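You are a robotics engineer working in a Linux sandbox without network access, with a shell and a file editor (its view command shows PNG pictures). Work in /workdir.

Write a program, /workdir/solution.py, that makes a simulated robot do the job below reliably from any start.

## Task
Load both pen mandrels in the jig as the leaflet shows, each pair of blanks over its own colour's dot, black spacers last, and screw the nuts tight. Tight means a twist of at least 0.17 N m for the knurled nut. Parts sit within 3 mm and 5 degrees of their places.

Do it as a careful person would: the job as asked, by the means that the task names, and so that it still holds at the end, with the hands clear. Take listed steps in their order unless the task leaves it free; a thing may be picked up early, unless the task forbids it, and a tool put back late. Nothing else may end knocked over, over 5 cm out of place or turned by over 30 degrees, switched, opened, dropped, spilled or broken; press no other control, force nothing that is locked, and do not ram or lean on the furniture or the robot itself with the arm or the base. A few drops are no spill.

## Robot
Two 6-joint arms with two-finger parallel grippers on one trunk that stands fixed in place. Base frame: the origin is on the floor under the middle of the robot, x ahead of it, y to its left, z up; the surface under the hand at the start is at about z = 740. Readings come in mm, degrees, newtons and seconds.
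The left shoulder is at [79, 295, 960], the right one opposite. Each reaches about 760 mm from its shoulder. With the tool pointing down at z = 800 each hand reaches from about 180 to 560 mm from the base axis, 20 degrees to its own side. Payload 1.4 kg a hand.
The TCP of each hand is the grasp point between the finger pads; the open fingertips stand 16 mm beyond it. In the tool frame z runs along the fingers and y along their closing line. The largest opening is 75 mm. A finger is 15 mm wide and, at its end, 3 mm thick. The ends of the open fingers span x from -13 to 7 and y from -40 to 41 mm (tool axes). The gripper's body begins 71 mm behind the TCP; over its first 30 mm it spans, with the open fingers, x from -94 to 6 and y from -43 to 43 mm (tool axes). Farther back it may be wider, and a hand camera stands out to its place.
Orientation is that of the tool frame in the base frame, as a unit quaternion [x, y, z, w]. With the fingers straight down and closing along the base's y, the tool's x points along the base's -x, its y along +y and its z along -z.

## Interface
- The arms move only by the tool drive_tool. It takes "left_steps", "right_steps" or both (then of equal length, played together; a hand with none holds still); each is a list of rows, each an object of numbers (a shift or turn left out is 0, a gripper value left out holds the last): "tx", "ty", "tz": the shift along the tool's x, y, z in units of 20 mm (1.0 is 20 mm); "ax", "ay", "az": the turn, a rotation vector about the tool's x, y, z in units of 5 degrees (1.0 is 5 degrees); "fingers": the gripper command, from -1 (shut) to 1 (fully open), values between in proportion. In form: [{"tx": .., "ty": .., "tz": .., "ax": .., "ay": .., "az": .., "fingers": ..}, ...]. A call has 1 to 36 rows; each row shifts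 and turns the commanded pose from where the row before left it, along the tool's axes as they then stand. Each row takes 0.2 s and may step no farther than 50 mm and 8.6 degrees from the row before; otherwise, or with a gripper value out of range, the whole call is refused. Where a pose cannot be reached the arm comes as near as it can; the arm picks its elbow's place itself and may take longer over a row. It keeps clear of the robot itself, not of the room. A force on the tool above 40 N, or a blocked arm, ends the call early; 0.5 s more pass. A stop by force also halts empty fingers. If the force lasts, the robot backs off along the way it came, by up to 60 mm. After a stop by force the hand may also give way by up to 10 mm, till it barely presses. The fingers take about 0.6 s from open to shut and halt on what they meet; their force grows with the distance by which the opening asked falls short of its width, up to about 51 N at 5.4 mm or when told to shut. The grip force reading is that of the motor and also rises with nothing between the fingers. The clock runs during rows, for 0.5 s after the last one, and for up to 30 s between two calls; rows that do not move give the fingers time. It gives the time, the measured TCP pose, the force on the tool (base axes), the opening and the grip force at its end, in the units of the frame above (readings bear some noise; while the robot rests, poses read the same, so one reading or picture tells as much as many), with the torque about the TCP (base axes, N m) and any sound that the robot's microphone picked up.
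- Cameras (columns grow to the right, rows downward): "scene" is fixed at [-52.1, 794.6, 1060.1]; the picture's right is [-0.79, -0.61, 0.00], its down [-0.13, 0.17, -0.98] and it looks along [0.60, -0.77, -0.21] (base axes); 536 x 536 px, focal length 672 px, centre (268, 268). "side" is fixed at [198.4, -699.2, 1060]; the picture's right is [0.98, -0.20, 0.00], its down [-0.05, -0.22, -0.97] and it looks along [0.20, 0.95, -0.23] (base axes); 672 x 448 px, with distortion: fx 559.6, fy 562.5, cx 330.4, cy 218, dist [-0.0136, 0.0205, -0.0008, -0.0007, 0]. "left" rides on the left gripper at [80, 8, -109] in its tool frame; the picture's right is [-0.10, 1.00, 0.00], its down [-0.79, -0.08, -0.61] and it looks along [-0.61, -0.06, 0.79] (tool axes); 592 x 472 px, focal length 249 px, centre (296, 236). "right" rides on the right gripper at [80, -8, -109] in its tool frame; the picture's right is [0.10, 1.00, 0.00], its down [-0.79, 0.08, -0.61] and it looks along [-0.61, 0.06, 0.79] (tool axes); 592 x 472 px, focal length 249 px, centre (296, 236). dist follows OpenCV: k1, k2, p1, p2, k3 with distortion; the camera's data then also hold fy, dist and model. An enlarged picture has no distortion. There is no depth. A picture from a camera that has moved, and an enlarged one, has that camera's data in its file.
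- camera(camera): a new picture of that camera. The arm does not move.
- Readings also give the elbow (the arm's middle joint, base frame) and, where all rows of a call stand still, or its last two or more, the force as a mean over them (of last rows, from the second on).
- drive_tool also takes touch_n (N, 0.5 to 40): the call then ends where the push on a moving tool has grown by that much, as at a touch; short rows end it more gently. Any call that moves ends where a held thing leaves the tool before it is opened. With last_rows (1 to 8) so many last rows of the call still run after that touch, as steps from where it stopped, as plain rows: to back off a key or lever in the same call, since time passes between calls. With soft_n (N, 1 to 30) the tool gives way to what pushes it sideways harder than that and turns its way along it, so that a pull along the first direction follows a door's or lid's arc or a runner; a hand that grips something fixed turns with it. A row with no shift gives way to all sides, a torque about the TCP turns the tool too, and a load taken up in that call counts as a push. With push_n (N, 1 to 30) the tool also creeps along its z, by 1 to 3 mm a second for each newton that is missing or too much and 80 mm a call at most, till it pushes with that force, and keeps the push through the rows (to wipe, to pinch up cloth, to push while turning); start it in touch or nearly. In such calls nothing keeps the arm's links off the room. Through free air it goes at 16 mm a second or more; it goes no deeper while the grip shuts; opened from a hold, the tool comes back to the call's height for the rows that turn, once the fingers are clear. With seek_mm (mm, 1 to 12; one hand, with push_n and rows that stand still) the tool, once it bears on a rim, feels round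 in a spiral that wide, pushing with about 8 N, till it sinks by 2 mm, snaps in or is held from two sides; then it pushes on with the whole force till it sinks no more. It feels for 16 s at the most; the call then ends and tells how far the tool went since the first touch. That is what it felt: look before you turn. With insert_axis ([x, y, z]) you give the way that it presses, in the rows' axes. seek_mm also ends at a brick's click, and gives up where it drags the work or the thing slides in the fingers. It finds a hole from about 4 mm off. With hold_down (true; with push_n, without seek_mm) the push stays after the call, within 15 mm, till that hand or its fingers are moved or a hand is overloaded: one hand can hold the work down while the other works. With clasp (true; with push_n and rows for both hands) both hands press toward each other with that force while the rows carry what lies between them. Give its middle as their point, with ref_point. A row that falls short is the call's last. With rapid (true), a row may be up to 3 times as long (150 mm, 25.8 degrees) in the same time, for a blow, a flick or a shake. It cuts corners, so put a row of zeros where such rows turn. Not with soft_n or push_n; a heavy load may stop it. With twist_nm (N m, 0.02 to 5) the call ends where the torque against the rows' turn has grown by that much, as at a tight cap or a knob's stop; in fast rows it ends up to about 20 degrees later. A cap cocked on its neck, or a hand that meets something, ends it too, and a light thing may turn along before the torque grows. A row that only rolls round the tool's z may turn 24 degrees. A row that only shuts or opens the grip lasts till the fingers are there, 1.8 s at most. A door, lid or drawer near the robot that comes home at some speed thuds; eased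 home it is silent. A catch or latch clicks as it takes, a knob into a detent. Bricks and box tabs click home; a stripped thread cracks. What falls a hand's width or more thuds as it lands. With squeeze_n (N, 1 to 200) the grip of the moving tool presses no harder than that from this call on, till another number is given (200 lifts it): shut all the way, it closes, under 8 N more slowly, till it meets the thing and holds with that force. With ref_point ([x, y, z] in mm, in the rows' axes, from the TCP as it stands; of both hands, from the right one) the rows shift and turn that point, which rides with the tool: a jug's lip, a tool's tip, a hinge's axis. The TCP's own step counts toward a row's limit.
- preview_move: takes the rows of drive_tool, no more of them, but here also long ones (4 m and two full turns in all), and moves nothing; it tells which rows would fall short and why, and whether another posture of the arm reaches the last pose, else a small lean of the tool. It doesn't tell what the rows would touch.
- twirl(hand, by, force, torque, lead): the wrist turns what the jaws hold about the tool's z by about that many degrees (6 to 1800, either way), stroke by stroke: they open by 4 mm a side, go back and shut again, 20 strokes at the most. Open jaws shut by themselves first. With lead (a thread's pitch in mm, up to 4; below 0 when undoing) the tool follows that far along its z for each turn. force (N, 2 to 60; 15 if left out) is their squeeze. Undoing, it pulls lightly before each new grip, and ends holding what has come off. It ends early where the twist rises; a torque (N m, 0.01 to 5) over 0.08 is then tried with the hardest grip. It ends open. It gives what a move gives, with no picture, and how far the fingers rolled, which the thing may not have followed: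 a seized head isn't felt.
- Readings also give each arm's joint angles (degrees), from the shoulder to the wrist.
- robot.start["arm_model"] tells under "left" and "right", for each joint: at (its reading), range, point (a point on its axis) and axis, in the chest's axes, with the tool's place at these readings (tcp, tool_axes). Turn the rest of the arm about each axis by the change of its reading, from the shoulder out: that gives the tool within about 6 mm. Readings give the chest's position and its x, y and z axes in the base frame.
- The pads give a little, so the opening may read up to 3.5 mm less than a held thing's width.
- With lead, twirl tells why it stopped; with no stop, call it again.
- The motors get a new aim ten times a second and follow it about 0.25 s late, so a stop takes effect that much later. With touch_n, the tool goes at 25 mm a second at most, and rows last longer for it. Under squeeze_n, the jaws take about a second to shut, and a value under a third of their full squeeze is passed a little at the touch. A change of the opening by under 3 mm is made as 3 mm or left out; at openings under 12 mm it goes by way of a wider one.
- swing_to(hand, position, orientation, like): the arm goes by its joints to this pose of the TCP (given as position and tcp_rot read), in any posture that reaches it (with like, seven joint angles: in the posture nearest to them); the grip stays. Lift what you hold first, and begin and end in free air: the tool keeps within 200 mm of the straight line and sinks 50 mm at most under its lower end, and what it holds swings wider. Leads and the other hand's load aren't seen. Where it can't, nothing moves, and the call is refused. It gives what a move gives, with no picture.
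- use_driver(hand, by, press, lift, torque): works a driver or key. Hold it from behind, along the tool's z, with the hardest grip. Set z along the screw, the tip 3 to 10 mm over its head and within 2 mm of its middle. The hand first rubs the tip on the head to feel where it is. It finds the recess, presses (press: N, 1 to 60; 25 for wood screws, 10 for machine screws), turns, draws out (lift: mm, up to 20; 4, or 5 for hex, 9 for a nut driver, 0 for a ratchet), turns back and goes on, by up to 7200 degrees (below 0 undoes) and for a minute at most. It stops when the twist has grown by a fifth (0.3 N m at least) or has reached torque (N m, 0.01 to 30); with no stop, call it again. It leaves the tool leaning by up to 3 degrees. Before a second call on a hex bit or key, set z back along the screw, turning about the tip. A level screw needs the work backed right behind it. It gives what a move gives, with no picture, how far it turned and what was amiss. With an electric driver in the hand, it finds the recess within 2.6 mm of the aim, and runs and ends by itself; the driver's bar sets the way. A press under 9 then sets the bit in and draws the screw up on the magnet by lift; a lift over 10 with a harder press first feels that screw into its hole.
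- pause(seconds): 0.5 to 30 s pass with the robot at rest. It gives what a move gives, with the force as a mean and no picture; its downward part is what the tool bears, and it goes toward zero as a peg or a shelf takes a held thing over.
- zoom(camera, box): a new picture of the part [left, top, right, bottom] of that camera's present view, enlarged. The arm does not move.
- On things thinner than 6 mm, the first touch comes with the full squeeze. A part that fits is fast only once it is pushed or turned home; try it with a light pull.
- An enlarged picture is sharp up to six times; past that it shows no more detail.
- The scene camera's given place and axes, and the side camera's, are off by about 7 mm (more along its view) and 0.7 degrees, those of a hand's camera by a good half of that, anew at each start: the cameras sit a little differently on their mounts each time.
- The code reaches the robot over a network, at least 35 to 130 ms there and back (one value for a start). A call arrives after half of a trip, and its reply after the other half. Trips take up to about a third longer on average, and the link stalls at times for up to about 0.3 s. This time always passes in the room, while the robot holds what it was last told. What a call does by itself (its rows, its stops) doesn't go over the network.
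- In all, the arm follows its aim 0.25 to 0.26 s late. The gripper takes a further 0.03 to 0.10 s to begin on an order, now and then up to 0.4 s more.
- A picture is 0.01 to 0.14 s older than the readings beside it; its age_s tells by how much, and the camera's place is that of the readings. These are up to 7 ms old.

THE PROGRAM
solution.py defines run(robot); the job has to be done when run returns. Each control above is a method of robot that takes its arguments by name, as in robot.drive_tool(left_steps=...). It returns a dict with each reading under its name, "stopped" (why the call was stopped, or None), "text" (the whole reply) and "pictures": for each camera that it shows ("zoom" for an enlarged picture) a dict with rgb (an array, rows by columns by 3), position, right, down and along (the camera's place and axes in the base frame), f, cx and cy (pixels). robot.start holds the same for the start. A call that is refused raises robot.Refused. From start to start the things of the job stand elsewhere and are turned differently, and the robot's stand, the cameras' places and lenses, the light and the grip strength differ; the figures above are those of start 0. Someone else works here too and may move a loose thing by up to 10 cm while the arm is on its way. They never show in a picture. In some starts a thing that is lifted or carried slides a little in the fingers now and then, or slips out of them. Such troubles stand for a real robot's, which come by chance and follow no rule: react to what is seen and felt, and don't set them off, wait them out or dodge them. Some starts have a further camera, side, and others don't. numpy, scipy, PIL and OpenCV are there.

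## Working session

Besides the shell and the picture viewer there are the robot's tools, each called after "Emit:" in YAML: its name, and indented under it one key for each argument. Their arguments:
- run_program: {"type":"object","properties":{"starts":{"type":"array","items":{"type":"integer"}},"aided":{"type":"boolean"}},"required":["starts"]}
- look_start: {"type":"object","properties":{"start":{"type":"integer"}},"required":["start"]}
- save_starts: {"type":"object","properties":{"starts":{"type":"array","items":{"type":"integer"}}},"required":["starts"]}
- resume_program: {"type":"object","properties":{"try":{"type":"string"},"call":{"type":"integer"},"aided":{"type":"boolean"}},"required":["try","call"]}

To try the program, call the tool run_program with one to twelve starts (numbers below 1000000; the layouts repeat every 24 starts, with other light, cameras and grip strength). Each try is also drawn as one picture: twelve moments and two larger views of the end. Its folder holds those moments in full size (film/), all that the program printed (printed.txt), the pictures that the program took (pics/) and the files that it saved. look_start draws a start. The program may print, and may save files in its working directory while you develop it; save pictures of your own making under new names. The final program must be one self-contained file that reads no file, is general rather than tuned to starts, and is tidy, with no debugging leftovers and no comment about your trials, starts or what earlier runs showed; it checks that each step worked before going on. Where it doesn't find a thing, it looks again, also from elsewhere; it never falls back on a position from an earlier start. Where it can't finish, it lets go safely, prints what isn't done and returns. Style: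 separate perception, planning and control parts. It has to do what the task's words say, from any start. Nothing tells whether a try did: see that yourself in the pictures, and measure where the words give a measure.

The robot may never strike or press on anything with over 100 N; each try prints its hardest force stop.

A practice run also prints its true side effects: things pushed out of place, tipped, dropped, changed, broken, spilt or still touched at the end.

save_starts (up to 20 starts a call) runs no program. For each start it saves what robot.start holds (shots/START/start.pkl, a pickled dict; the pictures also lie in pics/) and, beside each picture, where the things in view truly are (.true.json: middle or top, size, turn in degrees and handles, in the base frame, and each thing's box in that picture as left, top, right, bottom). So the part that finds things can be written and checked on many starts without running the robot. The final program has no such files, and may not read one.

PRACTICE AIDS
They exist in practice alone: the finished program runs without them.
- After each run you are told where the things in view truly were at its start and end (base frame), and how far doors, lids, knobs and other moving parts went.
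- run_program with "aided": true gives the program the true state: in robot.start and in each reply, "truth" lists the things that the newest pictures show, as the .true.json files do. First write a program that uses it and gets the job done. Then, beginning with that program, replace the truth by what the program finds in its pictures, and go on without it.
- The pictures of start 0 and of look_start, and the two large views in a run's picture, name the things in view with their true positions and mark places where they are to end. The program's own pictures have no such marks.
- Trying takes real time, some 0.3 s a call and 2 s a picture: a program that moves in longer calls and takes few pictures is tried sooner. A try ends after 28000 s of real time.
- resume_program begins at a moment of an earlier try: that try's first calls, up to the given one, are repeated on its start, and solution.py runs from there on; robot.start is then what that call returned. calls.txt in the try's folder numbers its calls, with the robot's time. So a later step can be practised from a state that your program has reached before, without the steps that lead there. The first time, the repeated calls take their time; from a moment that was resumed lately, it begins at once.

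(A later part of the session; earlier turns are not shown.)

```bash
cd /workdir; wc -l src/*; cat src/h_job*
```

```text
   221 src/a_base.py
   839 src/b_perception.py
   214 src/c_calibration.py
   807 src/d_planning.py
   283 src/e_control.py
   185 src/f_survey.py
   585 src/g_skills.py
   148 src/h_job.py
  3282 total

# ======================================================================================
# The job
# ======================================================================================

class Job:
    MOST_SETBACKS = 20

    def __init__(self, robot):
        self.world = World()
        self.arms = [Arm(robot, side, self.world) for side in ("left", "right")]
        self.survey = Survey(self.arms, self.world)
        self.worker, self.transfer = None, None          # these stay set while a step is unfinished
        self.lost, self.doubted = None, []

    def call_up(self, arm):
        self.survey.take_turn(arm)
        self.worker = Worker(arm, self.world)
        return self.worker

    def take(self, transfer):
        worker, body = self.call_up(transfer.arm), transfer.body
        try:
            worker.take(body, transfer.grip, transfer.taking)
        except Trouble as trouble:
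            self.world.mishaps.append((transfer.arm.chain, body.pose @ transfer.grip.tool(transfer.taking)))
            self.doubt(body, isinstance(trouble, (Retry, Barred)))
            raise

    def doubt(self, body, mildly):
        """A thing that was not taken as planned is searched for anew, sooner or later."""
        in_hole = hole_under(self.world, body.at) is not None
        if not (in_hole and mildly):
            self.doubted.append(body)
        if body in self.world.bodies and self.doubted.count(body) > (2 if in_hole else 1 if mildly else 0):
            self.world.bodies.remove(body)

    def put_down(self, place, azimuth):
        """A part that has lain may roll or tip back, so it is left to be searched for."""
        part, self.lost = self.worker.put_down(place, self.transfer.grip, azimuth), place.at
        if not self.transfer.body.lying:
            self.worker.see_standing(part)

    def deliver(self, transfer):
        worker, goal, grip, kind = self.worker, transfer.goal, transfer.grip, transfer.body.kind
        if goal is None:
            return worker.set_mandrel_aside()
        if isinstance(goal, Body):
            return self.put_down(goal, transfer.leaving)
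        fit_in = {"mandrel": worker.insert_mandrel, "nut": worker.start_nut}.get(kind, worker.thread_part)
        for attempts_left in (3, 2, 1, 0):
            try:
                return fit_in(goal, self.world.jig.yaw + transfer.leaving + HEX_PLAY * (kind in BLANKS))
            except Trouble as trouble:
                if not worker.holds():
                    raise
                if not attempts_left:
                    entry = pose_of(goal.entry(transfer.body), self.world.jig.axes)
                    self.world.mishaps.append((transfer.arm.chain, entry @ grip.tool(transfer.leaving)))
                    raise
                print(f"Trying again: {trouble}.")
            if kind == "mandrel":
                worker.raise_mandrel()
            else:
                worker.arm.back_off()

    def turn_nut_over(self, stack):
        """A nut that has slid past the thread is tried the other way up."""
        transfer = overturning(self.arms, self.world, stack)
        if transfer is None:
            raise Hopeless("no hand can turn the nut over")
        self.transfer = replace(transfer, body=transfer.goal, taking=transfer.leaving)   # it is never put back
        self.call_up(transfer.arm).take_nut_off(stack, transfer.grip, transfer.taking)
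        self.deliver(self.transfer)

    def recover(self):
        """Get the hand empty and into the open after a setback."""
        worker, arm, transfer = self.worker, self.worker.arm, self.transfer
        kind, goal, self.lost = transfer.body.kind, transfer.goal, arm.pose[:3, 3]
        if worker.holds() and kind == "mandrel":
            return worker.set_mandrel_aside()
        if worker.holds():
            arm.back_off()
            return self.put_down(transfer.body, transfer.taking)
        arm.open(min(arm.gap + 2 * JAW_ROOM, FULL_GAP))
        arm.back_off()
        if (isinstance(goal, Stack) and goal.bodies and goal.needs == kind and kind in self.world.missing()
                and level_distance(self.lost, goal.socket) < 80):
            worker.look_on_rod(goal, kind, transfer.grip, self.world.jig.yaw + transfer.leaving)

    def step(self):
        """Do the next thing that is left to do."""
        loose_nuts = [stack for stack in self.world.stacks if stack.needs is None and not stack.tight]
        if self.worker:
            self.recover()
        elif self.world.missing():
            self.survey.review(self.world.jig.at if self.lost is None else self.lost)
        elif loose_nuts and not loose_nuts[0].threaded:
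            self.turn_nut_over(loose_nuts[0])
        elif loose_nuts:
            arm, grip, azimuth = best_wrench(self.arms, self.world, loose_nuts[0])
            self.call_up(arm).screw_down(loose_nuts[0], grip, azimuth)
        else:
            transfer = next_transfer(self.arms, self.world)
            if transfer is None:
                raise Hopeless("no hand can get at the next part")
            self.transfer = transfer
            self.take(transfer)
            self.deliver(transfer)
        self.worker = None

    def work(self):
        self.survey.run()
        setbacks = 0
        while self.worker or not all(stack.tight for stack in self.world.stacks):
            try:
                self.step()
            except Trouble as trouble:
                print(f"Setback: {trouble}.")
                setbacks += 1
                if setbacks > self.MOST_SETBACKS:
                    raise Hopeless("there were too many setbacks") from trouble

    def finish(self):
        """Leave the hands empty and clear, and tell what is left undone."""
        for _ in range(2):
            with suppress(Trouble):
                if self.worker:
                    self.recover()
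                self.worker = None
        for arm in self.arms:
            with suppress(Trouble):
                arm.park()
        for stack in self.world.stacks:
            if stack.needs:
                print(f"The {stack.colour} side still lacks: {', '.join(ORDER[len(stack.bodies):])}.")
            elif not stack.tight:
                print(f"The nut on the {stack.colour} side is not tight.")


def run(robot):
    job = Job(robot)
    try:
        job.work()
        print("Both mandrels are loaded and their nuts are tight.")
    except (Hopeless, Trouble) as reason:
        print(f"The job is not done: {reason}.")
    job.finish()
```

```bash
cd /workdir; cat src/a_base.py; sed -n 1,330p src/d_planning.py
```

```text
"""Load two pen mandrels in their jig and screw the nuts tight.

Lengths are in mm and angles in degrees, in the robot's base frame.  The file has four parts:
perception, the arms' calibration, planning and control, followed by the job itself.
"""
from contextlib import suppress
from copy import copy
from dataclasses import dataclass, field, replace
from functools import cached_property, partial
from itertools import combinations, product, starmap

import cv2
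import numpy as np
from scipy.sparse.csgraph import dijkstra
from scipy.spatial.transform import Rotation

# ======================================================================================
# Dimensions of the kit and of the hand
# ======================================================================================

TABLE = 740.0
AREA = ((190.0, 760.0), (-680.0, 680.0))                         # the table within the arms' reach
UP = np.array([0.0, 0.0, 1.0])

PARTS = {"steel": (6.5, 11.0), "brass": (8.0, 12.0), "spacer": (7.5, 16.0), "nut": (12.5, 11.0),
         "yellow": (9.5, 50.0), "purple": (9.5, 50.0)}           # half width and height
BLANKS = ("yellow", "purple")
COUNTS = {"mandrel": 2, "steel": 4, "brass": 2, "spacer": 2, "nut": 2, "yellow": 2, "purple": 2}
ORDER = ("mandrel", "steel", "blank", "brass", "blank", "steel", "spacer", "nut")
WEIGHTS = {"steel": 0.08, "brass": 0.16, "spacer": 0.1, "nut": 0.4, "yellow": 0.2, "purple": 0.2, "mandrel": 2.0}
CHAMFERS = {"steel": 0.45, "brass": 0.5, "spacer": 0.5, "nut": 0.9}
BLANK_CHAMFERS = (1.1, 0.6)                              # along it, and round its ends
BORE, BORE_MOUTH = 3.3, 4.15

JIG_HEIGHT, JIG_HALF, JIG_FOOT = 67.0, (33.0, 85.0), (47.0, 99.0)
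SOCKET_OFFSET, SOCKET_MOUTH, DOT_OFFSET, DOT_RADIUS = 55.0, 13.3, 23.5, 6.5
RACK_HEIGHT, RACK_HALF, RACK_FOOT, RACK_PITCH = 56.0, (56.0, 23.0), (80.0, 36.0), 68.0
FOOT_HEIGHT, RACK_SEAT = 8.0, 11.0
SOCKET_DEPTH = 10.0
HEX_PLAY = 4.0                                           # by how much the nut will turn a mandrel in its socket

MANDREL, SHANK, COLLAR_TOP, FIRST_SEAT = 240.0, 46.0, 72.0, 73.5   # measured from its lower end
THREAD, PITCH, NUT_START = 16.0, 1.0, 228.5
ROD_RADIUS, COLLAR_FLAT, SHANK_RADIUS, SHANK_END = 3.1, 11.0, 8.75, 7.7

HEIGHTS = {"jig": JIG_HEIGHT, "rack": RACK_HEIGHT, "socket": 0.0, "mandrel": MANDREL,
           **{kind: height for kind, (_, height) in PARTS.items()}}

FULL_GAP = 75.0


class Trouble(Exception):
    """A step did not work."""


class Unseen(Trouble):
    """A look did not show what it should."""


class Slid(Unseen):
    """A mandrel has slid through the fingers."""


class Barred(Trouble):
    """An arm finds no way to a pose."""


class Stopped(Trouble):
    """The robot ended a move early."""


class Short(Stopped, Barred):
    """The robot found a pose to be out of its reach."""


class Retry(Trouble):
    """A step did not work, but the map is still right."""


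class Hopeless(Exception):
    """The job can't be finished."""


# ======================================================================================
# Geometry
# ======================================================================================

def unit(v):
    return v / (np.linalg.norm(v, axis=-1, keepdims=True) + 1e-12)


def turned(vector):
    """Matrices of rotation vectors that are given in degrees."""
    vector = np.asarray(vector, float)
    flat = Rotation.from_rotvec(np.radians(vector.reshape(-1, 3))).as_matrix()
    return flat.reshape(vector.shape + (3,))


def turn_of(matrix):
    """Rotation vectors, in degrees, of matrices."""
    flat = Rotation.from_matrix(matrix.reshape(-1, 3, 3)).as_rotvec(degrees=True)
    return flat.reshape(matrix.shape[:-1])


def yawed(angle):
    return turned(np.multiply.outer(angle, UP))


def heading(angle):
    return yawed(angle)[..., 0]


def bearing(v):
    return np.degrees(np.arctan2(v[..., 1], v[..., 0]))


def wrap(angle, period=360.0):
    return (angle + period / 2) % period - period / 2


def evenly(limit, step):
    """Values from -limit to limit, about step apart, with zero among them."""
    count = int(limit / step + 0.5)
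    return np.arange(-count, count + 1) * limit / max(count, 1)


def feeling_round(radius):
    """Level offsets to try in turn: none at first, then round a circle."""
    return [np.zeros(3), *(radius * heading(np.array([180.0, 0, 90, 270, 135, 315, 45, 225])))]


def level_distance(a, b):
    return np.linalg.norm((np.asarray(a) - b)[..., :2], axis=-1)


def tool_axes(azimuth, tilt, spin=0.0):
    """The tool leaning by tilt from straight down toward azimuth, then rolled by spin."""
    return (yawed(azimuth) @ turned(np.multiply.outer(180.0 - np.asarray(tilt), [0, 1, 0]))
            @ yawed(spin))


def pose_of(place, axes):
    """Homogeneous matrices of places and axes."""
    place, axes = np.asarray(place, float), np.asarray(axes, float)
    pose = np.zeros(np.broadcast_shapes(place.shape[:-1], axes.shape[:-2]) + (4, 4))
    pose[..., :3, :3], pose[..., :3, 3], pose[..., 3, 3] = axes, place, 1.0
    return pose


def shifted(pose, shift):
    return pose_of(pose[..., :3, 3] + shift, pose[..., :3, :3])


def swung(pose, centre, angles):
    """A pose turned about the upright through centre, rising and sinking as on the thread."""
    return pose_of(centre + np.multiply.outer(angles, UP) * PITCH / 360, yawed(angles)) @ shifted(pose, -centre)


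def carried(pose, points):
    """Points given in a pose's own axes, in the frame of that pose."""
    return points @ np.swapaxes(pose[..., :3, :3], -1, -2) + pose[..., None, :3, 3]


def difference(goal, pose):
    """The shift and the turn that take pose to goal."""
    turn = turn_of(goal[..., :3, :3] @ np.swapaxes(pose[..., :3, :3], -1, -2))
    return np.concatenate([goal[..., :3, 3] - pose[..., :3, 3], turn], -1)


@dataclass(eq=False)
class Body:
    """A rigid thing; `at` is the middle of its lower face."""
    kind: str
    at: np.ndarray
    axes: np.ndarray = field(default_factory=lambda: np.eye(3))
    score: float = 0.0
    colours: tuple = ()
    feature: object = None                               # the piece of it that is looked for, if not all
    pivot: float = None                                  # the height of that piece

    def point(self, local):
        return self.at + np.asarray(local, float) @ self.axes.T

    def local(self, point):
        return (point - self.at) @ self.axes

    @property
    def yaw(self):
        return bearing(self.axes[:, 0])

    @property
    def lying(self):
        return self.axes[2, 2] < 0.5

    @property
    def height(self):
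        return HEIGHTS[self.kind]

    @property
    def middle(self):
        return self.point([0, 0, self.height / 2 if self.pivot is None else self.pivot])

    @property
    def top(self):
        return self.point([0, 0, self.height])

    @property
    def pose(self):
        return pose_of(self.at, self.axes)

    def moved(self, shift, turn=(0, 0, 0)):
        """A copy that is shifted, and turned about its middle."""
        turn = turned(turn)
        return replace(self, at=self.middle + shift + turn @ (self.at - self.middle), axes=turn @ self.axes)

    def flipped(self):
        """A copy of a lying body that is turned end for end."""
        return self.moved(0.0, 180 * UP)

    def posed(self, pose):
        return replace(self, at=pose[:3, 3].copy(), axes=pose[:3, :3].copy())

# ======================================================================================
# Planning
# ======================================================================================

FAR = 60.0                                               # clearances count up to this
BRUSH = 6.0                                              # how far the fingers may be bent aside by the jig


def finger_balls():
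    """Balls (x, y, z, radius) that fill one finger; y counts from its inner face."""
    balls = []
    for z in (14, 10.5, 6, 0.5, -6, -14, -23, -33, -44, -56):
        radius = (3 + 0.3 * (16 - z)) / 2
        low, high = np.interp(z, [-56, -44, -23, 14], [-98, -84, -44, -6.5]) + 1.3 * radius, 6.5 - radius
        balls += [(x, radius, z, radius) for x in np.linspace(low, high, int((high - low) / radius / 1.6) + 2)]
    return np.array(balls)


FINGER_BALLS = finger_balls()
HAND_BALLS = np.array([(x, y, -75, 14) for x in (-83, -63, -44, -25, -5) for y in (-32, -11, 11, 32)]
                      + [(-80, 0, -96, 16)] + [(-43, 0, z, 31) for z in (-105, -130, -155, -178)]
                      + [(x, 0, -118, 9) for x in (0, 14, 28, 42, 56, 70)])
CAMERA_BALL = np.array([0, 0, -12, 19.0])                # in the camera's axes


def prisms(body):
    """Rounded prisms (half x, half y, rounding, low, high) that bound a body."""
    if body.kind == "jig":
        return [(*JIG_HALF, 0, 0, JIG_HEIGHT), (*JIG_FOOT, 0, 0, FOOT_HEIGHT)]
    if body.kind == "rack":
        return [(*RACK_HALF, 0, 0, RACK_HEIGHT), (*RACK_FOOT, 0, 0, FOOT_HEIGHT)]
    if body.kind == "mandrel":
        return [(0, 0, SHANK_RADIUS, 0, SHANK), (0, 0, COLLAR_FLAT * 1.15, SHANK, COLLAR_TOP),
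                (0, 0, ROD_RADIUS, COLLAR_TOP, MANDREL)]
    radius, height = PARTS[body.kind]
    return [(radius, radius, 0, 0, height) if body.kind in BLANKS else (0, 0, radius, 0, height)]


def block(low, high):
    """An upright box as a solid."""
    return pose_of(np.add(low, high) / 2, np.eye(3)), np.subtract(high, low) / 2, 0.0


def solids_of(body, lenient=False):
    """A blank, which tips over easily, is given a berth; if lenient, the fingers may brush the jig and the rack."""
    berth, shapes = 2.5 * (body.kind in BLANKS), prisms(body)
    if lenient and body.kind in ("jig", "rack"):         # and they may come down on the foot
        berth, shapes = -BRUSH, shapes[:1]
    return [(pose_of(body.point([0, 0, (low + high) / 2]), body.axes), np.array([x, y, (high - low) / 2 + berth]),
             rounding + berth) for x, y, rounding, low, high in shapes]


def column(place, radius, height=75.0):
    return pose_of(place + height / 2 * UP, np.eye(3)), np.array([0, 0, height / 2]), radius


def balls_of(body):
    """Balls that cover a body, in the frame that it is posed in."""
    balls = []
    for x, y, rounding, low, high in prisms(body):
        radius = np.hypot(x, y) + rounding
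        inset = min(radius, (high - low) / 2)
        for z in np.linspace(low + inset, high - inset, int((high - low) / (radius + 6)) + 1):
            balls.append((*body.point([0, 0, z]), radius))
    return np.array(balls)


def hulls_of(body):
    """Sets of points whose hulls cover a body."""
    hulls = []
    for x, y, rounding, low, high in prisms(body):
        corners = np.array(list(product({x, -x}, {y, -y}, (low - 0.5, high + 0.5))))
        hulls.append(body.point(np.vstack(corners[:, None] + arc(rounding + 1 + min(x, 10) / 4, 0, 12)[:, :3])))
    return hulls


def finger_hulls(pose, gap):
    """Sets of points whose hulls cover the ends of the fingers."""
    corners = np.array([(x, gap / 2 + y, z) for z, thick, low in ((18, 5, -9), (-14, 15, -36)) for x in (low, 9) for y in (-2, thick)])
    return [carried(pose, corners * [1, side, 1]) for side in (1, -1)]


def distances(points, solids):
    """From each point to the nearest solid."""
    flat = points.reshape(-1, 3)
    nearest = np.full(len(flat), 2 * FAR)
    columns = np.ascontiguousarray(flat.T)
    for pose, half, rounding in solids:
        bounds = np.abs(pose[:3, :3]) @ (half + [rounding, rounding, 0]) + 1.5 * FAR
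        near = np.flatnonzero((np.abs(columns - pose[:3, 3:]) < bounds[:, None]).all(0))
        x, y, z = np.abs(pose[:3, :3].T @ (columns[:, near] - pose[:3, 3:])) - half[:, None]
        side = np.hypot(np.maximum(x, 0), np.maximum(y, 0)) + np.minimum(np.maximum(x, y), 0) - rounding
        gap = np.hypot(np.maximum(side, 0), np.maximum(z, 0)) + np.minimum(np.maximum(side, z), 0)
        nearest[near] = np.minimum(nearest[near], gap)
    return nearest.reshape(points.shape[:-1])


class World:
    """What is known to be on the table."""
    STAND = [block((-200, -420, 770), (160, 420, 850))]
    UNSEEN = [block((AREA[0][0], -1000, TABLE), (1200, 1000, TABLE + RACK_SEAT + MANDREL + 5))]

    def __init__(self):
        self.bodies, self.jig, self.clutter = [], None, list(self.UNSEEN)
        self.stacks, self.spots, self.mishaps = [], None, []

    def solids(self, without=(), lenient=False):
        clutter = [(pose, half, rounding - 2 * BRUSH * lenient) for pose, half, rounding in self.clutter]
        return self.STAND + clutter + [solid for body in self.bodies if body not in without for solid in solids_of(body, lenient)]

    def screens(self):
        return [solid for body in self.fixtures for solid in solids_of(body)]

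    def by_a_foot(self, body):
        """Whether a part rests on the table close to the jig or the rack."""
        return (body.kind in PARTS and body.at[2] < TABLE + 15
                and distances(body.point(np.outer([0, 1], body.height * UP)), self.screens()).min() < PARTS[body.kind][0] + 12)

    def of_kind(self, *kinds):
        return [body for body in self.bodies if body.kind in kinds]

    @property
    def fixtures(self):
        return self.of_kind("jig", "rack")

    def loose(self, *kinds):
        """Those that are not yet in the jig."""
        return [body for body in self.of_kind(*kinds) if not any(body in stack.bodies for stack in self.stacks)]

    def missing(self):
        """The kinds of which the map holds too few."""
        return [kind for kind, count in COUNTS.items() if len(self.of_kind(kind)) < count]

    def misgivings(self, chain, poses):
        """What it costs to use tool poses like those at which a step has failed."""
        return sum(3.0 * (np.linalg.norm(difference(poses, pose) * TURN_WEIGHT, axis=-1) < 90)
                   for other, pose in self.mishaps if other is chain)

    def changed(self, without, added=()):
        other = copy(self)
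        other.bodies = [body for body in self.bodies if body not in without] + list(added)
        return other

    def mark_spots(self):
        """Places to put a part down at: those amid the things that stand on the table."""
        known = np.array([body.at[:2] for body in self.bodies], np.float32)
        grid = np.stack(np.meshgrid(*[np.arange(*ends, 20.0) for ends in AREA], TABLE), -1).reshape(-1, 3)
        hull = cv2.convexHull(known)
        self.spots = grid[[cv2.pointPolygonTest(hull, (x, y), True) > 5 for x, y, _ in grid]]


def arm_balls(chain, joints, gap, load=None):
    """Centres and radii of balls that cover forearm, hand and load."""
    links = chain.links(joints)
    tool = links[..., 5, :, :] @ chain.tool
    camera = [*carried(chain.mount(), CAMERA_BALL[None, :3])[0], CAMERA_BALL[3]]
    balls = np.vstack([FINGER_BALLS, FINGER_BALLS * [1, -1, 1, 1], HAND_BALLS, camera] + ([balls_of(load)] if load else []))
    sides = np.sign(balls[:, 1:2]) * (np.arange(len(balls)) < 2 * len(FINGER_BALLS))[:, None]
    centres = carried(tool, balls[:, :3]) + sides * (np.asarray(gap)[..., None] / 2 * tool[..., :3, 1])[..., None, :]
    elbow, wrist, knuckle, palm = np.moveaxis(chain.riding(links, chain.points)[..., 2:, :], -2, 0)
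    limb = [wrist + share * (elbow - wrist) for share in (0, 0.17, 0.34, 0.5)] + [knuckle + (knuckle - palm) / 3]
    return np.concatenate([centres, np.stack(limb, -2)], -2), np.r_[balls[:, 3], [48] * len(limb)]


def clearance(chain, joints, solids, gap, load=None, table=True):
    """How far the arm, with this opening and load, stays from the solids and from the table."""
    centres, radii = arm_balls(chain, joints, gap, load)
    room = distances(centres, solids) - radii
    above = centres[..., 2] - radii - TABLE
    above[..., :0 if table else 2 * len(FINGER_BALLS)] = FAR
    return np.minimum(np.minimum(room, above).min(-1), FAR)


# ---- Ways through free air -------------------------------------------------------------

LEVERS = np.array([9.0, 9.0, 7.0, 4.5, 3.5, 2.5])        # mm that a degree of each joint may move the hand


def span(a, b):
    return np.linalg.norm((a - b) * LEVERS, axis=-1)


def route(chain, start, goal, solids, gap, load=None, margin=22.0):
    """Joint poses from start to goal that keep the margin; near their ends, as much of it as can be gained."""
    ends = clearance(chain, np.array([start, goal]), solids, gap, load)
    places = chain.pose(np.array([start, goal]))[:, :3, 3]

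    def free(joints):
        away = np.linalg.norm(chain.pose(joints)[:, None, :3, 3] - places, axis=-1)
        return clearance(chain, joints, solids, gap, load) >= np.minimum(margin, (ends - 1.5 + gain * away).min(1))

    def passable(a, b):
        return free(np.linspace(a, b, int(span(a, b) / 14) + 3)[1:-1]).all()

    def shortened(way):
        last = next(k for k in range(len(way) - 1, 0, -1) if k == 1 or passable(way[0], way[k]))
        return [way[0]] + (shortened(way[last:]) if last < len(way) - 1 else [way[last]])

    random = np.random.default_rng(0)
    for gain, count in ((0.2, 300), (0.08, 300), (0.08, 900)):
        if passable(start, goal):
            return [start, goal]
        share = np.clip(random.uniform(-0.4, 1.4, (count, 1)), 0, 1)
        scatter = (random.normal(size=(count, 6)) - [0, 0.8, 0, 0, 0, 0]) * random.uniform(2, 28, (count, 1)) * [0.4, 1, 1, 0.4, 0.4, 0.3]
        scatter[:, 3] -= scatter[:, 1:3].sum(1) * random.uniform(0.5, 1, count)   # the hand keeps most of its lean
        nodes = np.clip(start + share * (goal - start) + scatter, *chain.limits.T)
        nodes = np.vstack([start, goal, nodes[free(nodes)]])
        tightness = clearance(chain, nodes, solids, gap, load).clip(10) ** -2.0
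        costs, checked = (span(nodes[:, None], nodes) ** 2 + 60 ** 2) * (tightness + tightness[:, None]), set()
        for _ in range(200):
            before = dijkstra(costs, indices=1, return_predecessors=True)[1]
            if before[0] < 0:
                break
            way = [0]
            while way[-1] != 1:
                way.append(before[way[-1]])
            barred = [pair for pair in zip(way, way[1:]) if pair not in checked and not passable(*nodes[list(pair)])]
            if not barred:
                return shortened(nodes[way])
            checked.update(zip(way, way[1:]))
            for a, b in barred:
                costs[a, b] = costs[b, a] = 0
    return None


def paced(way, step):
    """Joint poses along a way, at most step apart, easing in and out."""
    lengths = np.r_[0, np.cumsum([max(span(a, b), np.abs(a - b).sum() * step / 7.5) for a, b in zip(way, way[1:])])]
    marks = [0.0]
    while marks[-1] < lengths[-1] or len(marks) < 2:
        corner = np.abs(lengths - marks[-1]).min()
        marks.append(min(lengths[-1], marks[-1] + min(step, step / 3 + corner / 2)))
    return np.stack([np.interp(marks[1:], lengths, column) for column in np.transpose(way)], -1)


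# ---- Places to look from ---------------------------------------------------------------

OVER_FLOOR = 6.0 * UP                                    # where a small part would show


def perches_of(fixture):
    """Places over the top and the foot of the jig or the rack, where a dropped part may come to rest."""
    (x, y, _, _, top), (foot_x, foot_y, _, _, foot) = prisms(fixture)
    plate = [(u, v, top) for u, v in product(evenly(x - 8, 17), evenly(y - 8, 17))]
    ledge = [(u, v, foot) for u, v in product(evenly(foot_x - 7, 17), evenly(foot_y - 7, 17)) if abs(u) > x or abs(v) > y]
    return fixture.point(plate + ledge) + OVER_FLOOR


def in_sight(chain, joints, points, solids):
    """How well each pose's wide view would show each point, from 0 to 1."""
    cameras = chain.pose(joints) @ chain.mount()
    rays = points - cameras[:, None, :3, 3]
    local, length = rays @ cameras[:, :3, :3], np.linalg.norm(rays, axis=-1)
    across, down = np.moveaxis(local[..., :2] / np.maximum(local[..., 2:], 1), -1, 0)
    quality = ((np.abs(across) < 1.08) & (down > -0.86) & (down < -0.2)
               & (rays[..., 2] < -0.42 * length)) * np.clip((620 - length) / 200, 0, 1)
    rows, columns = np.nonzero(quality)
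    toward = rays[rows, columns] / rays[rows, columns][:, 2:]
    for rise in (12, 32, 55):
        quality[rows, columns] *= distances(points[columns] + rise * toward, solids) > 4
    return quality


def from_a_corner(chain, joints, body, solids):
    """How well each pose would show a body from all of its three axes at once."""
    eyes = (chain.pose(joints) @ chain.mount())[:, :3, 3]
    return in_sight(chain, joints, body.middle[None], solids)[:, 0] * np.abs(unit(body.local(eyes))).min(1)


def viewpoints(chain, world, count, lowest, tilts, random):
    """Random poses in free air, with the hand no lower than lowest and leaning within tilts."""
    azimuth, reach = random.uniform(-85, 85, count), random.uniform(230, 600, count)
    places = chain.points[0] * [1, 1, 0] + heading(azimuth) * reach[:, None]
    places[:, 2] = random.uniform(lowest, 1060, count)
    axes = tool_axes(azimuth + random.normal(0, 22, count), random.uniform(*tilts, count),
                     random.normal(0, 1, count) * random.choice([10, 50], count))
    joints, reached = chain.solve(pose_of(places, axes), rounds=10)
    joints = joints[reached & (places[:, 0] > AREA[0][0] + 10)]
    return joints[clearance(chain, joints, world.solids(), FULL_GAP) > 28]


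# ---- Grips and transfers ---------------------------------------------------------------

AZIMUTHS = np.arange(0.0, 360.0, 10.0)
STAND_OFF = 45.0                                         # from where the hand comes to a rod, and leaves it
EASY = 10.0                                              # transfers that cost less leave the hand ample room
ROD_PINCH, SHALLOW_PINCH = (-1, 0, 3), (-1.5, 0, 14)     # the shallow one is for parts that touch a wall
NUT_LIFT = 35.0                                          # from the spacer to clear over the tip
FLATTEST = 75.0                                          # the tool's lean while it stands a mandrel on the table
HALF_HIDDEN = 0.3                                        # with more of it hidden, a part is not found surely
BLANK_GAP = 38.0                                         # fits round a blank however it is turned
JAW_ROOM = 6.0                                           # between each open finger and the thing


@dataclass(frozen=True)
class Grip:
    """The tool leans by tilt from a thing's axis; its point pinch lies on that axis at height."""
    tilt: float
    height: float
    pinch: tuple
    cost: float = 0.0
    lean: float = 0.0                                    # sideways; the closing fingers tip the thing by as much
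    askew: float = 0.0                                   # from the faces of a blank
    spin: float = 0.0                                    # round the fingers

    def tool(self, azimuth):
        """The tool's pose in the thing's axes."""
        axes = yawed(azimuth + self.askew) @ turned([self.lean, 0, 0]) @ tool_axes(0, self.tilt, self.spin)
        return pose_of(self.height * UP - axes @ self.pinch, axes)

    @property
    def endwise(self):
        return abs(self.spin) == 90

    def opening(self, body):
        """The gap with which the fingers come to a body."""
        return (body.height if self.endwise else width_of(body, self.askew)) + 2 * JAW_ROOM


def lying_grips(body):
    """The grips with which a thing that lies can be taken from above, to be stood up."""
    if body.kind == "mandrel":
        return [Grip(tilt, height, (-1, 0, 7), abs(tilt - 90) / 15 + abs(height - 200) / 15, spin=spin)
                for tilt, height, spin in product((55, 72, 90, 108, 125), (182, 196, 210), (0, 180))]
    if body.kind in BLANKS:
        return [Grip(tilt, 42, (0, 0, 10), (tilt - 58) / 4) for tilt in (58, 65, 72)]
    return [Grip(tilt, body.height / 2, (0, 0, 13), abs(tilt - 68) / 8 + abs(askew) / 6, askew=askew)
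            for tilt, askew in product((60, 68, 76), (0, 15, -15))]
```

```bash
cd /workdir; sed -n 330,807p src/d_planning.py
```

```text
def shifting_grips(body):
    """The grips, across it or by its ends, with which a part that lies can be moved as it lies."""
    grip, grips = partial(Grip, height=body.height / 2, pinch=(1.5, 0, 10 if body.kind in BLANKS else 12)), []
    for side, lean in product((1, -1), (-25, -12, 0, 14, 28, 42)):
        grips += [grip(90 + aside, cost=1 + abs(lean) / 20 + abs(aside) / 4, askew=-side * lean, spin=side * 90)
                  for aside in ((0,) if body.kind in BLANKS else (0, 15, -15))]
        grips += [grip(90 + side * lean, cost=abs(lean) / 20 + abs(askew) / 6, askew=askew, spin=90 - side * 90)
                  for askew in ((0,) if body.kind in BLANKS else (0, 18, -18))]
    return grips + [replace(each, pinch=SHALLOW_PINCH, cost=each.cost + 4) for each in grips if 42 in (abs(each.askew), abs(each.tilt - 90))]


def steepest(body):
    """How far the tool can lean while it stands a part on the table."""
    return 57 if body.kind in BLANKS else 47


def grips_for(body):
    """The grips with which a thing can be fitted."""
    if body.lying:
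        return lying_grips(body)
    if body.kind == "mandrel":
        return [Grip(tilt, height, ROD_PINCH, abs(tilt - 62) / 10 + (height - 105) / 40)
                for tilt in (57, 62, 68, 75) for height in (105, 135)]
    if body.kind in BLANKS:
        return [Grip(tilt, height, (0, 0, 7), abs(tilt - 48) / 8 + (height - 30) / 10)
                for tilt, height in ((30, 30), (37, 30), (43, 30), (48, 30), (52, 38), (43, 38), (57, 42))]
    return [Grip(tilt, 8.2 + 1.5 * (body.kind == "spacer"), (1.5, 0, 12), abs(tilt - 45) / 8) for tilt in (25, 32, 39, 45, 49)]


def relay_grips(body):
    """The grips with which a part can be moved to a better place."""
    if body.lying:
        return shifting_grips(body)
    tilts = (4, 15, 25, 32, 39, 45)
    if body.kind in BLANKS:
        return [Grip(tilt, 38, (0, 0, 7), abs(lean) / 3 + 3 * (askew != 0), lean, askew) for tilt in (*tilts, 52, 57)
                for lean, askew in ((0, 0), (10, 0), (-10, 0), (0, 22), (0, 45), (0, -22))]
    usual = [Grip(tilt, min(body.height - 3.3, height) + tilt / 90 + abs(lean) / 9, (1.5, 0, 12),
                  abs(lean) / 5 + (height - 8) / 4, lean)
             for tilt in tilts for lean in (0, 10, -10, 20, -20) for height in (8, 14)[:1 + (body.kind == "spacer")]]
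    return (usual + [Grip(tilt, 8.2, SHALLOW_PINCH, 4) for tilt in (43, 48)]
            + [Grip(tilt, 8.2, (1.5, 0, 12), tilt / 15) for tilt in (56, 64) if body.at[2] > TABLE + 40])


WRENCH_GRIPS = [Grip(tilt, 5.5, (-2, 0, 5), abs(tilt - 45) / 10) for tilt in (39, 45, 52, 60)]


def width_of(body, askew=0.0):
    """How far a body keeps the fingers apart."""
    across = np.abs(heading(askew * (body.kind in BLANKS))).sum()
    return 2 * across * (ROD_RADIUS if body.kind == "mandrel" else PARTS[body.kind][0])


def forward(poses):
    """The level direction in which the fingers point."""
    return unit(np.cross(poses[..., :3, 1], UP))


def slack_of(chain, joints):
    return np.minimum(joints - chain.limits[:, 0], chain.limits[:, 1] - joints).min(-1)


def stance_costs(chain, poses, stages, solids, gaps):
    """What it costs to work at each tool pose, by way of stages (back, up, least room); inf if barred."""
    costs, rows = np.zeros(poses.shape[:-2]), np.ones(poses.shape[:-2], bool)
    joints, gaps, elbow = chain.guess(poses), np.broadcast_to(gaps, costs.shape), 180.0
    for back, up, least in stages:
        joints[rows], reached = chain.solve(shifted(poses[rows], up * UP - back * forward(poses[rows])), joints[rows], 10)
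        rows[rows], elbow = reached, np.minimum(elbow, joints[..., 2])
        if not rows.any():
            break
        room = clearance(chain, joints[rows], solids, gaps[rows], table=False)
        slack = slack_of(chain, joints[rows])
        costs[rows] += 6 / np.clip(room - least + 1, 0.1, 14) + 3 / (np.minimum(slack, 15) + 1)
        rows[rows] = (room > least) & (slack > 1)
        if not rows.any():
            break
    stretch = np.maximum(level_distance(poses[..., :3, 3], chain.points[0]) - 500, 0) / 90
    costs += (np.abs(joints[..., 4] - 90) / 45) ** 2 + stretch ** 2 + np.clip((62 - elbow) / 10, 0, 2.5) ** 2
    return np.where(rows, costs, np.inf)


def hidden_share(chain, poses, body, solids):
    """How much of a part the solids hide from the camera at each tool pose."""
    eyes = (poses @ chain.mount())[..., None, :3, 3]
    radius, *ends = (PARTS[body.kind][0], 1, body.height) if body.kind in PARTS else (ROD_RADIUS, 175, 205)
    marks = body.point(np.vstack([arc(radius, z, 4)[:, :3] for z in np.linspace(*ends, 3)]))
    shares = np.linspace(0.05, 0.85, 18)[:, None, None, None, None]
    return (distances(marks + shares * (eyes - marks), solids) < 2).any(0).mean(-1)


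def peephole(arm, world, pose, body):
    """Where a body is hidden from this pose of the tool, the nearest joint readings that show it; otherwise None."""
    chain, joints, solids = arm.chain, arm.reach(pose), world.solids([body])
    if hidden_share(chain, pose[None, None], body, solids) <= HALF_HIDDEN:
        return None
    nearby = joints + np.random.default_rng(0).normal(size=(6000, 6)) * 65 / LEVERS
    nearby = nearby[(slack_of(chain, nearby) > 3) & (nearby[:, 2] > min(joints[2], 45))]
    nearby = nearby[in_sight(chain, nearby, body.top[None], [])[:, 0] > 0]
    nearby = np.vstack([joints, nearby[clearance(chain, nearby, solids, arm.gap) > 12]])
    return nearby[np.argmin(500 * hidden_share(chain, chain.pose(nearby)[None], body, solids)[0] + span(nearby, joints))]


def hover_height(body, grip):
    """How far above its grip the hand first stops."""
    return 30 if body.lying else body.height - grip.height + 22


def grip_costs(chain, world, body, grips, lenient):
    solids, costs = world.solids([body], lenient), np.full((len(grips), len(AZIMUTHS)), np.inf)
    columns = AZIMUTHS == 90 if body.lying else AZIMUTHS % (90 if body.kind in BLANKS else 10) == 0
    poses = body.pose @ np.array([grip.tool(AZIMUTHS[columns]) for grip in grips])
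    if body.kind == "mandrel" and not body.lying:
        stages, hidden = ((0, 0, 8), (STAND_OFF, 0, 8), (0, RACK_HEIGHT, 8)), 0.0
    else:
        high = np.array([hover_height(body, grip) for grip in grips])
        stages = ((0, 0, 2.5), (0, high.max() / 2, 2.5), (0, high.max(), 5))
        hidden = hidden_share(chain, shifted(poses, high[:, None, None] * UP), body, world.solids([body]))
        hidden = np.where((hidden > HALF_HIDDEN) & (not lenient), np.inf, 10 * hidden) + 2 * hidden_share(chain, poses, body, solids)
    gaps = np.c_[[grip.opening(body) for grip in grips]]
    costs[:, columns] = stance_costs(chain, poses, stages, solids, gaps) + hidden + world.misgivings(chain, poses)
    if body.kind == "mandrel" and body.lying:
        ways = np.array([raised(chain, pose, body, grip.height) for pose, grip in zip(poses[:, 0], grips)])
        costs[:, columns] += stance_costs(chain, ways, ((0, 0, 5),), solids, gaps).mean(1, keepdims=True) / 2
    return costs + np.c_[[grip.cost for grip in grips]]


def pick_costs(chain, world, body, grips):
    """Costs of taking a body up, or of putting it down, by grip and azimuth."""
    costs = grip_costs(chain, world, body, grips, False)
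    if body.kind in PARTS and (body.lying or distances(body.at[None], world.screens())[0] < PARTS[body.kind][0] + 6):
        return np.minimum(costs, grip_costs(chain, world, body, grips, True) + np.where(costs < np.inf, 2, 6))
    return costs


def way_out(arm, world, part):
    """The level direction in which the hand can draw a part farthest into the open."""
    shifts, solids = np.multiply.outer([12.0, 30.0], heading(AZIMUTHS)), world.solids([part])
    joints, reached = arm.chain.solve(shifted(arm.pose, shifts), arm.joints)
    room = (2 * distances(np.r_[part.middle[:2], TABLE + 4] + shifts, solids)
            + clearance(arm.chain, joints, solids, arm.gap, table=False))
    return heading(AZIMUTHS[np.where(reached, room, -FAR).sum(0).argmax()])


def standing_cost(arms, world, part):
    """What it costs to take a part that lies, so that it can be stood up."""
    return min(99, *(pick_costs(arm.chain, world, part, lying_grips(part)).min() for arm in arms))


def handier(arms, world, body):
    """A part that lies is the same from both ends; this gives it the way round that suits the hands."""
    ways_round = [body, body.flipped()] if body.lying and body.kind in PARTS else []
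    return min(ways_round, key=partial(standing_cost, arms, world), default=body)


def clockwise_runs(costs):
    """For how many azimuths in a row, clockwise from each, the costs stay low."""
    return np.cumprod([np.roll(costs < 9, k, -1) for k in range(16)], 0).sum(0)


def fit_costs(chain, world, body, grips, stack):
    """Costs of fitting a body at its place in the jig, by grip and by azimuth from the jig's x."""
    poses = pose_of(stack.entry(body), world.jig.axes) @ np.array([grip.tool(AZIMUTHS) for grip in grips])
    depth = min(stack.entry(body)[2] - stack.seat(body)[2], 80)
    solids = world.solids((body, *stack.bodies))
    stages = ((0, 32, 10), (0, 0, 10), (0, -depth / 2, 8), (0, -depth, 6), (STAND_OFF, -depth, 8))
    costs = stance_costs(chain, poses, stages, solids, width_of(body) + 2 * JAW_ROOM) + world.misgivings(chain, poses)
    if body.kind in BLANKS:
        costs += 6 * (AZIMUTHS % 90 > 0) + np.abs(wrap(AZIMUTHS, 90)) / 10
    if body.kind == "nut":                               # its first turn should be a long one
        steps = clockwise_runs(costs)
        costs = np.where(steps > 4, costs / 2 + (16 - steps) / 3, np.inf)
    return costs


def outlooks(arm, world, tool, place):
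    """Poses to both sides of this one from which the camera shows a place past what the hand holds."""
    ahead, found = forward(tool), []
    aside, back = np.array(list(product((45, 35, 25), range(70, 131, 10)))).T
    for left in (np.cross(UP, ahead), np.cross(ahead, UP)):
        poses = shifted(tool, np.outer(aside, left) - np.outer(back, ahead))
        cameras = poses @ arm.chain.mount()
        _, down, along = np.einsum("ni,nij->jn", place - cameras[:, :3, 3], cameras[:, :3, :3])
        joints, reached = arm.chain.solve(poses)
        room = clearance(arm.chain, joints, world.solids(), arm.gap, arm.load)
        usable = reached & (room > 10) & (down > -0.8 * along)
        if usable.any():
            found.append(poses[usable][(np.minimum(room, 17) + aside / 4 - back / 20)[usable].argmax()])
    return sorted(found, key=lambda pose: level_distance(pose[:3, 3], arm.pose[:3, 3]))


def free_depth(arm, pose, most, world):
    """How far the hand can sink from a pose, with a rod between its fingers."""
    depths = np.arange(most, 0, -2.0)[::-1]
    joints, reached = arm.chain.solve(shifted(pose, -np.outer(depths, UP)), arm.joints)
    free = reached & (clearance(arm.chain, joints, world.solids(), arm.gap + 8) > 3.5)
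    return depths[np.cumprod(free) > 0].max(initial=0.0)


def squaring_pose(arm, world, blank):
    """The tool's pose for a pinch that turns a blank on its rod into line with the jig; None if it needs or allows none."""
    askew = wrap(blank.yaw - world.jig.yaw - HEX_PLAY, 90)
    azimuths = np.arange(0, 360, 90) + HEX_PLAY + askew - np.clip(askew, -17, 17)   # in larger steps, it may jam
    tools = np.vstack([Grip(tilt, 36, (0, 0, 5)).tool(azimuths) for tilt in (48, 55, 62, 70)])
    poses = pose_of(blank.at, world.jig.axes) @ tools
    costs = stance_costs(arm.chain, poses, ((0, 0, 6), (STAND_OFF, 0, 8)), world.solids([blank]), BLANK_GAP)
    return poses[costs.argmin()] if abs(askew) > 3 and costs.min() < np.inf else None


def free_turn(arm, pose, centre, solids):
    """How far the hand can swing from a pose, clockwise round the upright through centre."""
    angles = -np.arange(3.0, 160, 3)
    joints, reached = arm.chain.solve(swung(pose, centre, angles))
    free = (reached & (slack_of(arm.chain, joints) > 2) & (np.abs(joints[:, 4] - 90) < 60)
            & (clearance(arm.chain, joints, solids, 50) > 8))
    return angles[np.cumprod(free) > 0].min(initial=0.0)


def best_wrench(arms, world, stack):
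    """The arm, grip and azimuth from which a nut on its rod can be turned farthest at a stroke."""
    nut, options = stack.bodies[-1], []
    poses = pose_of(nut.at, np.eye(3)) @ np.array([grip.tool(AZIMUTHS) for grip in WRENCH_GRIPS])
    for arm in arms:
        costs = stance_costs(arm.chain, poses, ((0, 0, 8), (0, -8, 8), (STAND_OFF, 0, 8)), world.solids(stack.bodies), 50)
        costs = costs / 3 - clockwise_runs(costs) + np.c_[[grip.cost for grip in WRENCH_GRIPS]]
        grip, azimuth = np.unravel_index(costs.argmin(), costs.shape)
        options.append((costs.min(), arm, WRENCH_GRIPS[grip], AZIMUTHS[azimuth]))
    return min(options, key=lambda option: option[0])[1:]


class Stack:
    """One socket of the jig and what stands in it, from the mandrel up."""

    def __init__(self, jig, side):
        self.colour, self.bodies = jig.colours[side > 0], []
        self.socket = jig.point([0, side * SOCKET_OFFSET, JIG_HEIGHT])
        self.threaded = self.tight = False               # the state of its nut

    @property
    def needs(self):
        """The kind of thing that comes next; None when all are on."""
        kind = (*ORDER, None)[len(self.bodies)]
        return self.colour if kind == "blank" else kind

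    @property
    def filled(self):
        """How high up the mandrel its parts reach."""
        return FIRST_SEAT + sum(part.height for part in self.bodies[1:])

    @property
    def thread_start(self):
        """Where a nut rests before it is turned."""
        return self.bodies[0].point(NUT_START * UP)

    def shift(self, change):
        for body in self.bodies:
            body.at = body.at + change

    def entry(self, body):
        """Where the body's lower face meets the socket or the rod."""
        return self.bodies[0].top if self.bodies and body.kind != "mandrel" else self.socket

    def seat(self, body):
        if body.kind == "mandrel":
            return self.socket - (SHANK + SOCKET_DEPTH) * UP
        return self.bodies[0].point(self.filled * UP)


@dataclass(eq=False)
class Transfer:
    """One arm takes a body with a grip and brings it to a stack, to a spot on the table, or only upright."""
    arm: object
    body: Body
    grip: Grip
    taking: float                                        # azimuths, in the body's and in the goal's axes
    leaving: float
    goal: object
    cost: float


def best_transfer(arm, body, grips, taking, leaving, goal):
    """The cheapest pairing of the costs of taking a body and of leaving it."""
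    costs = taking[:, :, None] + leaving[:, None, :]
    if body.kind == "mandrel":                           # its hexagon has to meet the socket's
        costs = costs + np.where((AZIMUTHS[:, None] - AZIMUTHS) % 60 == 0, 0, np.inf)
    grip, first, second = np.unravel_index(costs.argmin(), costs.shape)
    return Transfer(arm, body, grips[grip], AZIMUTHS[first], AZIMUTHS[second], goal, costs.min())


def cheapest(transfers):
    return min((each for each in transfers if each and each.cost < np.inf), key=lambda each: each.cost, default=None)


def direct_transfer(arms, world, bodies, stack):
    """The best way to bring one of the bodies to the stack in one go; None if there is none."""
    options = []
    for arm, body in product(arms, bodies):
        if body.lying:
            continue
        grips = grips_for(body)
        taking = pick_costs(arm.chain, world, body, grips)
        if np.isfinite(taking).any():
            options.append(best_transfer(arm, body, grips, taking, fit_costs(arm.chain, world, body, grips, stack), stack))
    return cheapest(options)


def raising(arms, world, mandrel):
    """The best way to take up a mandrel that lies; None if there is none."""
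    grips = lying_grips(mandrel)
    return cheapest(best_transfer(arm, mandrel, grips, pick_costs(arm.chain, world, mandrel, grips),
                                  np.zeros((len(grips), len(AZIMUTHS))), None) for arm in arms)


def within_reach(arms, world, body, most=np.inf):
    """Whether a hand can take a part up at less than this cost."""
    return any(pick_costs(arm.chain, world, body, grips).min() < most
               for grips in (grips_for(body), relay_grips(body))[:1 + (body.kind in PARTS)] for arm in arms)


def placings(world, body, spot, upright):
    """Ways to put a part down on a spot."""
    if upright:
        return [replace(body, at=spot, axes=yawed(world.jig.yaw + yaw)) for yaw in (0, 30, -30)[:1 + 2 * (body.kind in BLANKS)]]
    return [body.moved(spot + PARTS[body.kind][0] * UP - body.middle, yaw * UP) for yaw in (0, 50, -50, 100, -100, 150, -150)]


def best_placing(world, body, ways, suits, upright):
    """The best of the ways (arm, grips as taken, grips as left, costs of taking) to a spot where suits(world, part) holds."""
    room = distances(world.spots + 8 * UP, world.solids([body]))
    order = np.argsort(level_distance(world.spots, world.jig.point([-140, 0, 0])) / 8 - np.minimum(room, 70))
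    found = []
    for spot in world.spots[order][room[order] > 30][:80 * bool(ways)]:
        if any(level_distance(spot, option.goal.middle) < 35 for option in found):
            continue
        for moved in placings(world, body, spot, upright):
            after = world.changed([body], [moved])
            option = cheapest(best_transfer(arm, body, grips, taking, pick_costs(arm.chain, after, moved, leaving), moved)
                              for arm, grips, leaving, taking in ways)
            if option and suits(after, moved):
                found.append(option)
                break
        if len(found) > 2:
            break
    return cheapest(found)


def relay(arms, world, body, suits, upright=True):
    """A way to move a part to a free spot that suits it; None if there is none."""
    grips, ways = lying_grips(body) if body.lying and upright else relay_grips(body), []
    for arm in arms:
        taking = pick_costs(arm.chain, world, body, grips)
        best = [k for k in np.argsort(taking.min(1))[:6] if taking[k].min() < np.inf]
        leaving = [replace(grips[k], lean=0, tilt=min(grips[k].tilt, steepest(body))) if upright else grips[k] for k in best]
        ways += [(arm, [grips[k] for k in best], leaving, taking[best])] * bool(best)
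    return best_placing(world, body, ways, suits, upright)


def overturning(arms, world, stack):
    """A way to take a nut off its rod and to put it down so steeply that it falls on its other face."""
    nut, grip = stack.bodies[-1], Grip(90, 5.5, (-1, 0, 11))
    poses, stages = nut.pose @ grip.tool(AZIMUTHS[None]), ((0, 0, 8), (0, NUT_LIFT, 8), (STAND_OFF, 0, 8))
    ways = [(arm, [grip], [grip], stance_costs(arm.chain, poses, stages, world.solids(stack.bodies), 50)) for arm in arms]
    return best_placing(world, Body("nut", nut.at, turned([-127, 0, 0])), ways, lambda *_: True, upright=False)


def blockers_of(arms, world, body):
    """The fewest neighbours that keep the hands from a part; none if moving them would not help."""
    blockers = sorted((other for other in world.loose(*PARTS) if other is not body and level_distance(other.at, body.at) < 190),
                      key=lambda other: -level_distance(other.at, body.at))
    if within_reach(arms, world, body) or not within_reach(arms, world.changed(blockers), body):
        return []
    for other in list(blockers):
        if within_reach(arms, world.changed([each for each in blockers if each is not other]), body):
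            blockers.remove(other)
    return blockers


def clear_way(arms, world, body, depth=1):
    """A way to move one of the neighbours that keep the hands from a part."""
    blockers = blockers_of(arms, world, body)
    option = cheapest(relay(arms, world, other, lambda after, _: within_reach(arms, after.changed(blockers), body))
                      for other in blockers)
    return option or cheapest(clear_way(arms, world, other, depth - 1) for other in blockers if depth)


def suiting(arms, stacks, most):
    """A test of whether a part can be taken to one of the stacks at less than this cost."""
    def suits(world, part):
        direct = cheapest(direct_transfer(arms, world, [part], stack) for stack in stacks)
        return direct is not None and direct.cost < most
    return suits


def bring_out(arms, world, bodies, stacks):
    """A step toward having one of these parts where it can be taken to one of the stacks."""
    for most in (EASY, np.inf):
        option = cheapest(relay(arms, world, body, suiting(arms, stacks, most)) for body in bodies)
        if option:
            return option
    return (cheapest(relay(arms, world, body, lambda after, part: standing_cost(arms, after, part) < 6, upright=False)
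                     for body in bodies if body.lying) or cheapest(clear_way(arms, world, body) for body in bodies))


def raised(chain, pose, mandrel, height):
    """Poses by which a hand that holds a lying mandrel at this height draws it up till it hangs."""
    ways = -np.outer(np.linspace(0, height, 9), mandrel.axes[:, 2])
    level = ways[np.abs(level_distance(pose[:3, 3] + ways, chain.points[0]) - 370).argmin()]
    angles = np.radians(np.arange(15.0, 91, 15))[:, None]
    return shifted(pose, (1 - np.cos(angles)) * level + np.sin(angles) * height * UP)


def hanging_pose(arm, pose):
    """The steep pose of the tool at this place from which its camera best sees a hanging mandrel."""
    poses = pose_of(pose[:3, 3], tool_axes(bearing(forward(pose)), np.array([28.0, 18, 8, 0])))
    joints, reached = arm.chain.solve(poses, arm.joints)
    return poses[np.argmax(reached & (slack_of(arm.chain, joints) > 3))]


def hole_under(world, place):
    """Where a mandrel stands that has slid into a hole right under this place; None if there is no hole."""
    rack = world.of_kind("rack")[0]
    floors = ([rack.point([side * RACK_PITCH / 2, 0, RACK_SEAT]) for side in (1, -1)]
              + [stack.socket - SHANK * UP for stack in world.stacks])
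    return next((floor for floor in floors if level_distance(floor, place) < 12), None)


def parking_pose(arm, world):
    """The pose of the held mandrel on the nearest free spot; it leans if the hand can't get so flat."""
    spots = world.spots[distances(world.spots + 8 * UP, world.solids()) > 25]
    to_tool, options = np.linalg.inv(arm.load.pose), []
    lean = max(np.degrees(np.arccos(-to_tool[2, 2])) - FLATTEST, 0) * np.cross(UP, forward(to_tool))
    for spot in sorted(spots, key=lambda spot: level_distance(spot, arm.held.at)):
        azimuths = bearing(spot - arm.chain.points[0]) + np.array([0.0, 25, -25]) - bearing(forward(to_tool))
        poses = pose_of(spot, yawed(azimuths) @ turned(lean))
        stages = ((0, 0, 10), (0, JIG_HEIGHT + 14, 10), (STAND_OFF, 0, 10))
        costs = stance_costs(arm.chain, poses @ to_tool, stages, world.solids(), FULL_GAP / 2)
        if costs.min() < np.inf and within_reach([arm], world, arm.load.posed(poses[costs.argmin()]), 7):
            room = distances(spot[None] + 8 * UP, world.solids())[0]
            options.append((costs.min() + level_distance(spot, arm.held.at) / 40 - min(room, 60) / 10, poses[costs.argmin()]))
        if len(options) > 7:
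            break
    return min(options, key=lambda option: option[0], default=(0, None))[1]


def shut_in(arms, world):
    """The parts that the hands could hardly get at with the mandrels in the jig, and the stacks as they then are."""
    later = world.changed(world.loose("mandrel", *PARTS))
    stacks = [copy(stack) for stack in world.stacks]
    for stack in stacks:
        mandrel = Body("mandrel", np.zeros(3))
        stack.bodies = [replace(mandrel, at=stack.seat(mandrel))]
        later.clutter = later.clutter + [column(stack.socket, 18, MANDREL - SHANK)]
    return [part for part in world.loose(*PARTS) if not within_reach(arms, later, part, 8)], stacks


def next_transfer(arms, world):
    """What to move next, going through the leaflet's steps on both mandrels in turn."""
    level = min(len(stack.bodies) for stack in world.stacks)
    stacks = [stack for stack in world.stacks if len(stack.bodies) == level]
    urgent, later = [part for part in world.loose(*PARTS) if part.at[2] > TABLE + 40], stacks
    if not any(stack.bodies for stack in world.stacks):
        urgent, later = shut_in(arms, world)
    for part in urgent:                                  # they would only get harder to reach
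        early = bring_out(arms, world, [part], later)
        if early:
            return early
    option = (cheapest(raising(arms, world, mandrel) for mandrel in world.loose("mandrel") if mandrel.lying)
              or cheapest(direct_transfer(arms, world, world.loose(stack.needs), stack) for stack in stacks))
    if option is None and level == 0:
        return cheapest(clear_way(arms, world, mandrel) for mandrel in world.loose("mandrel"))
    if option is None:
        return cheapest(bring_out(arms, world, world.loose(stack.needs), [stack]) for stack in stacks)
    if level > 0 and option.cost > EASY + 1:
        detour = relay(arms, world, option.body, suiting(arms, [option.goal], EASY))
        return detour if detour and detour.cost + 3 < option.cost else option
    return option
```

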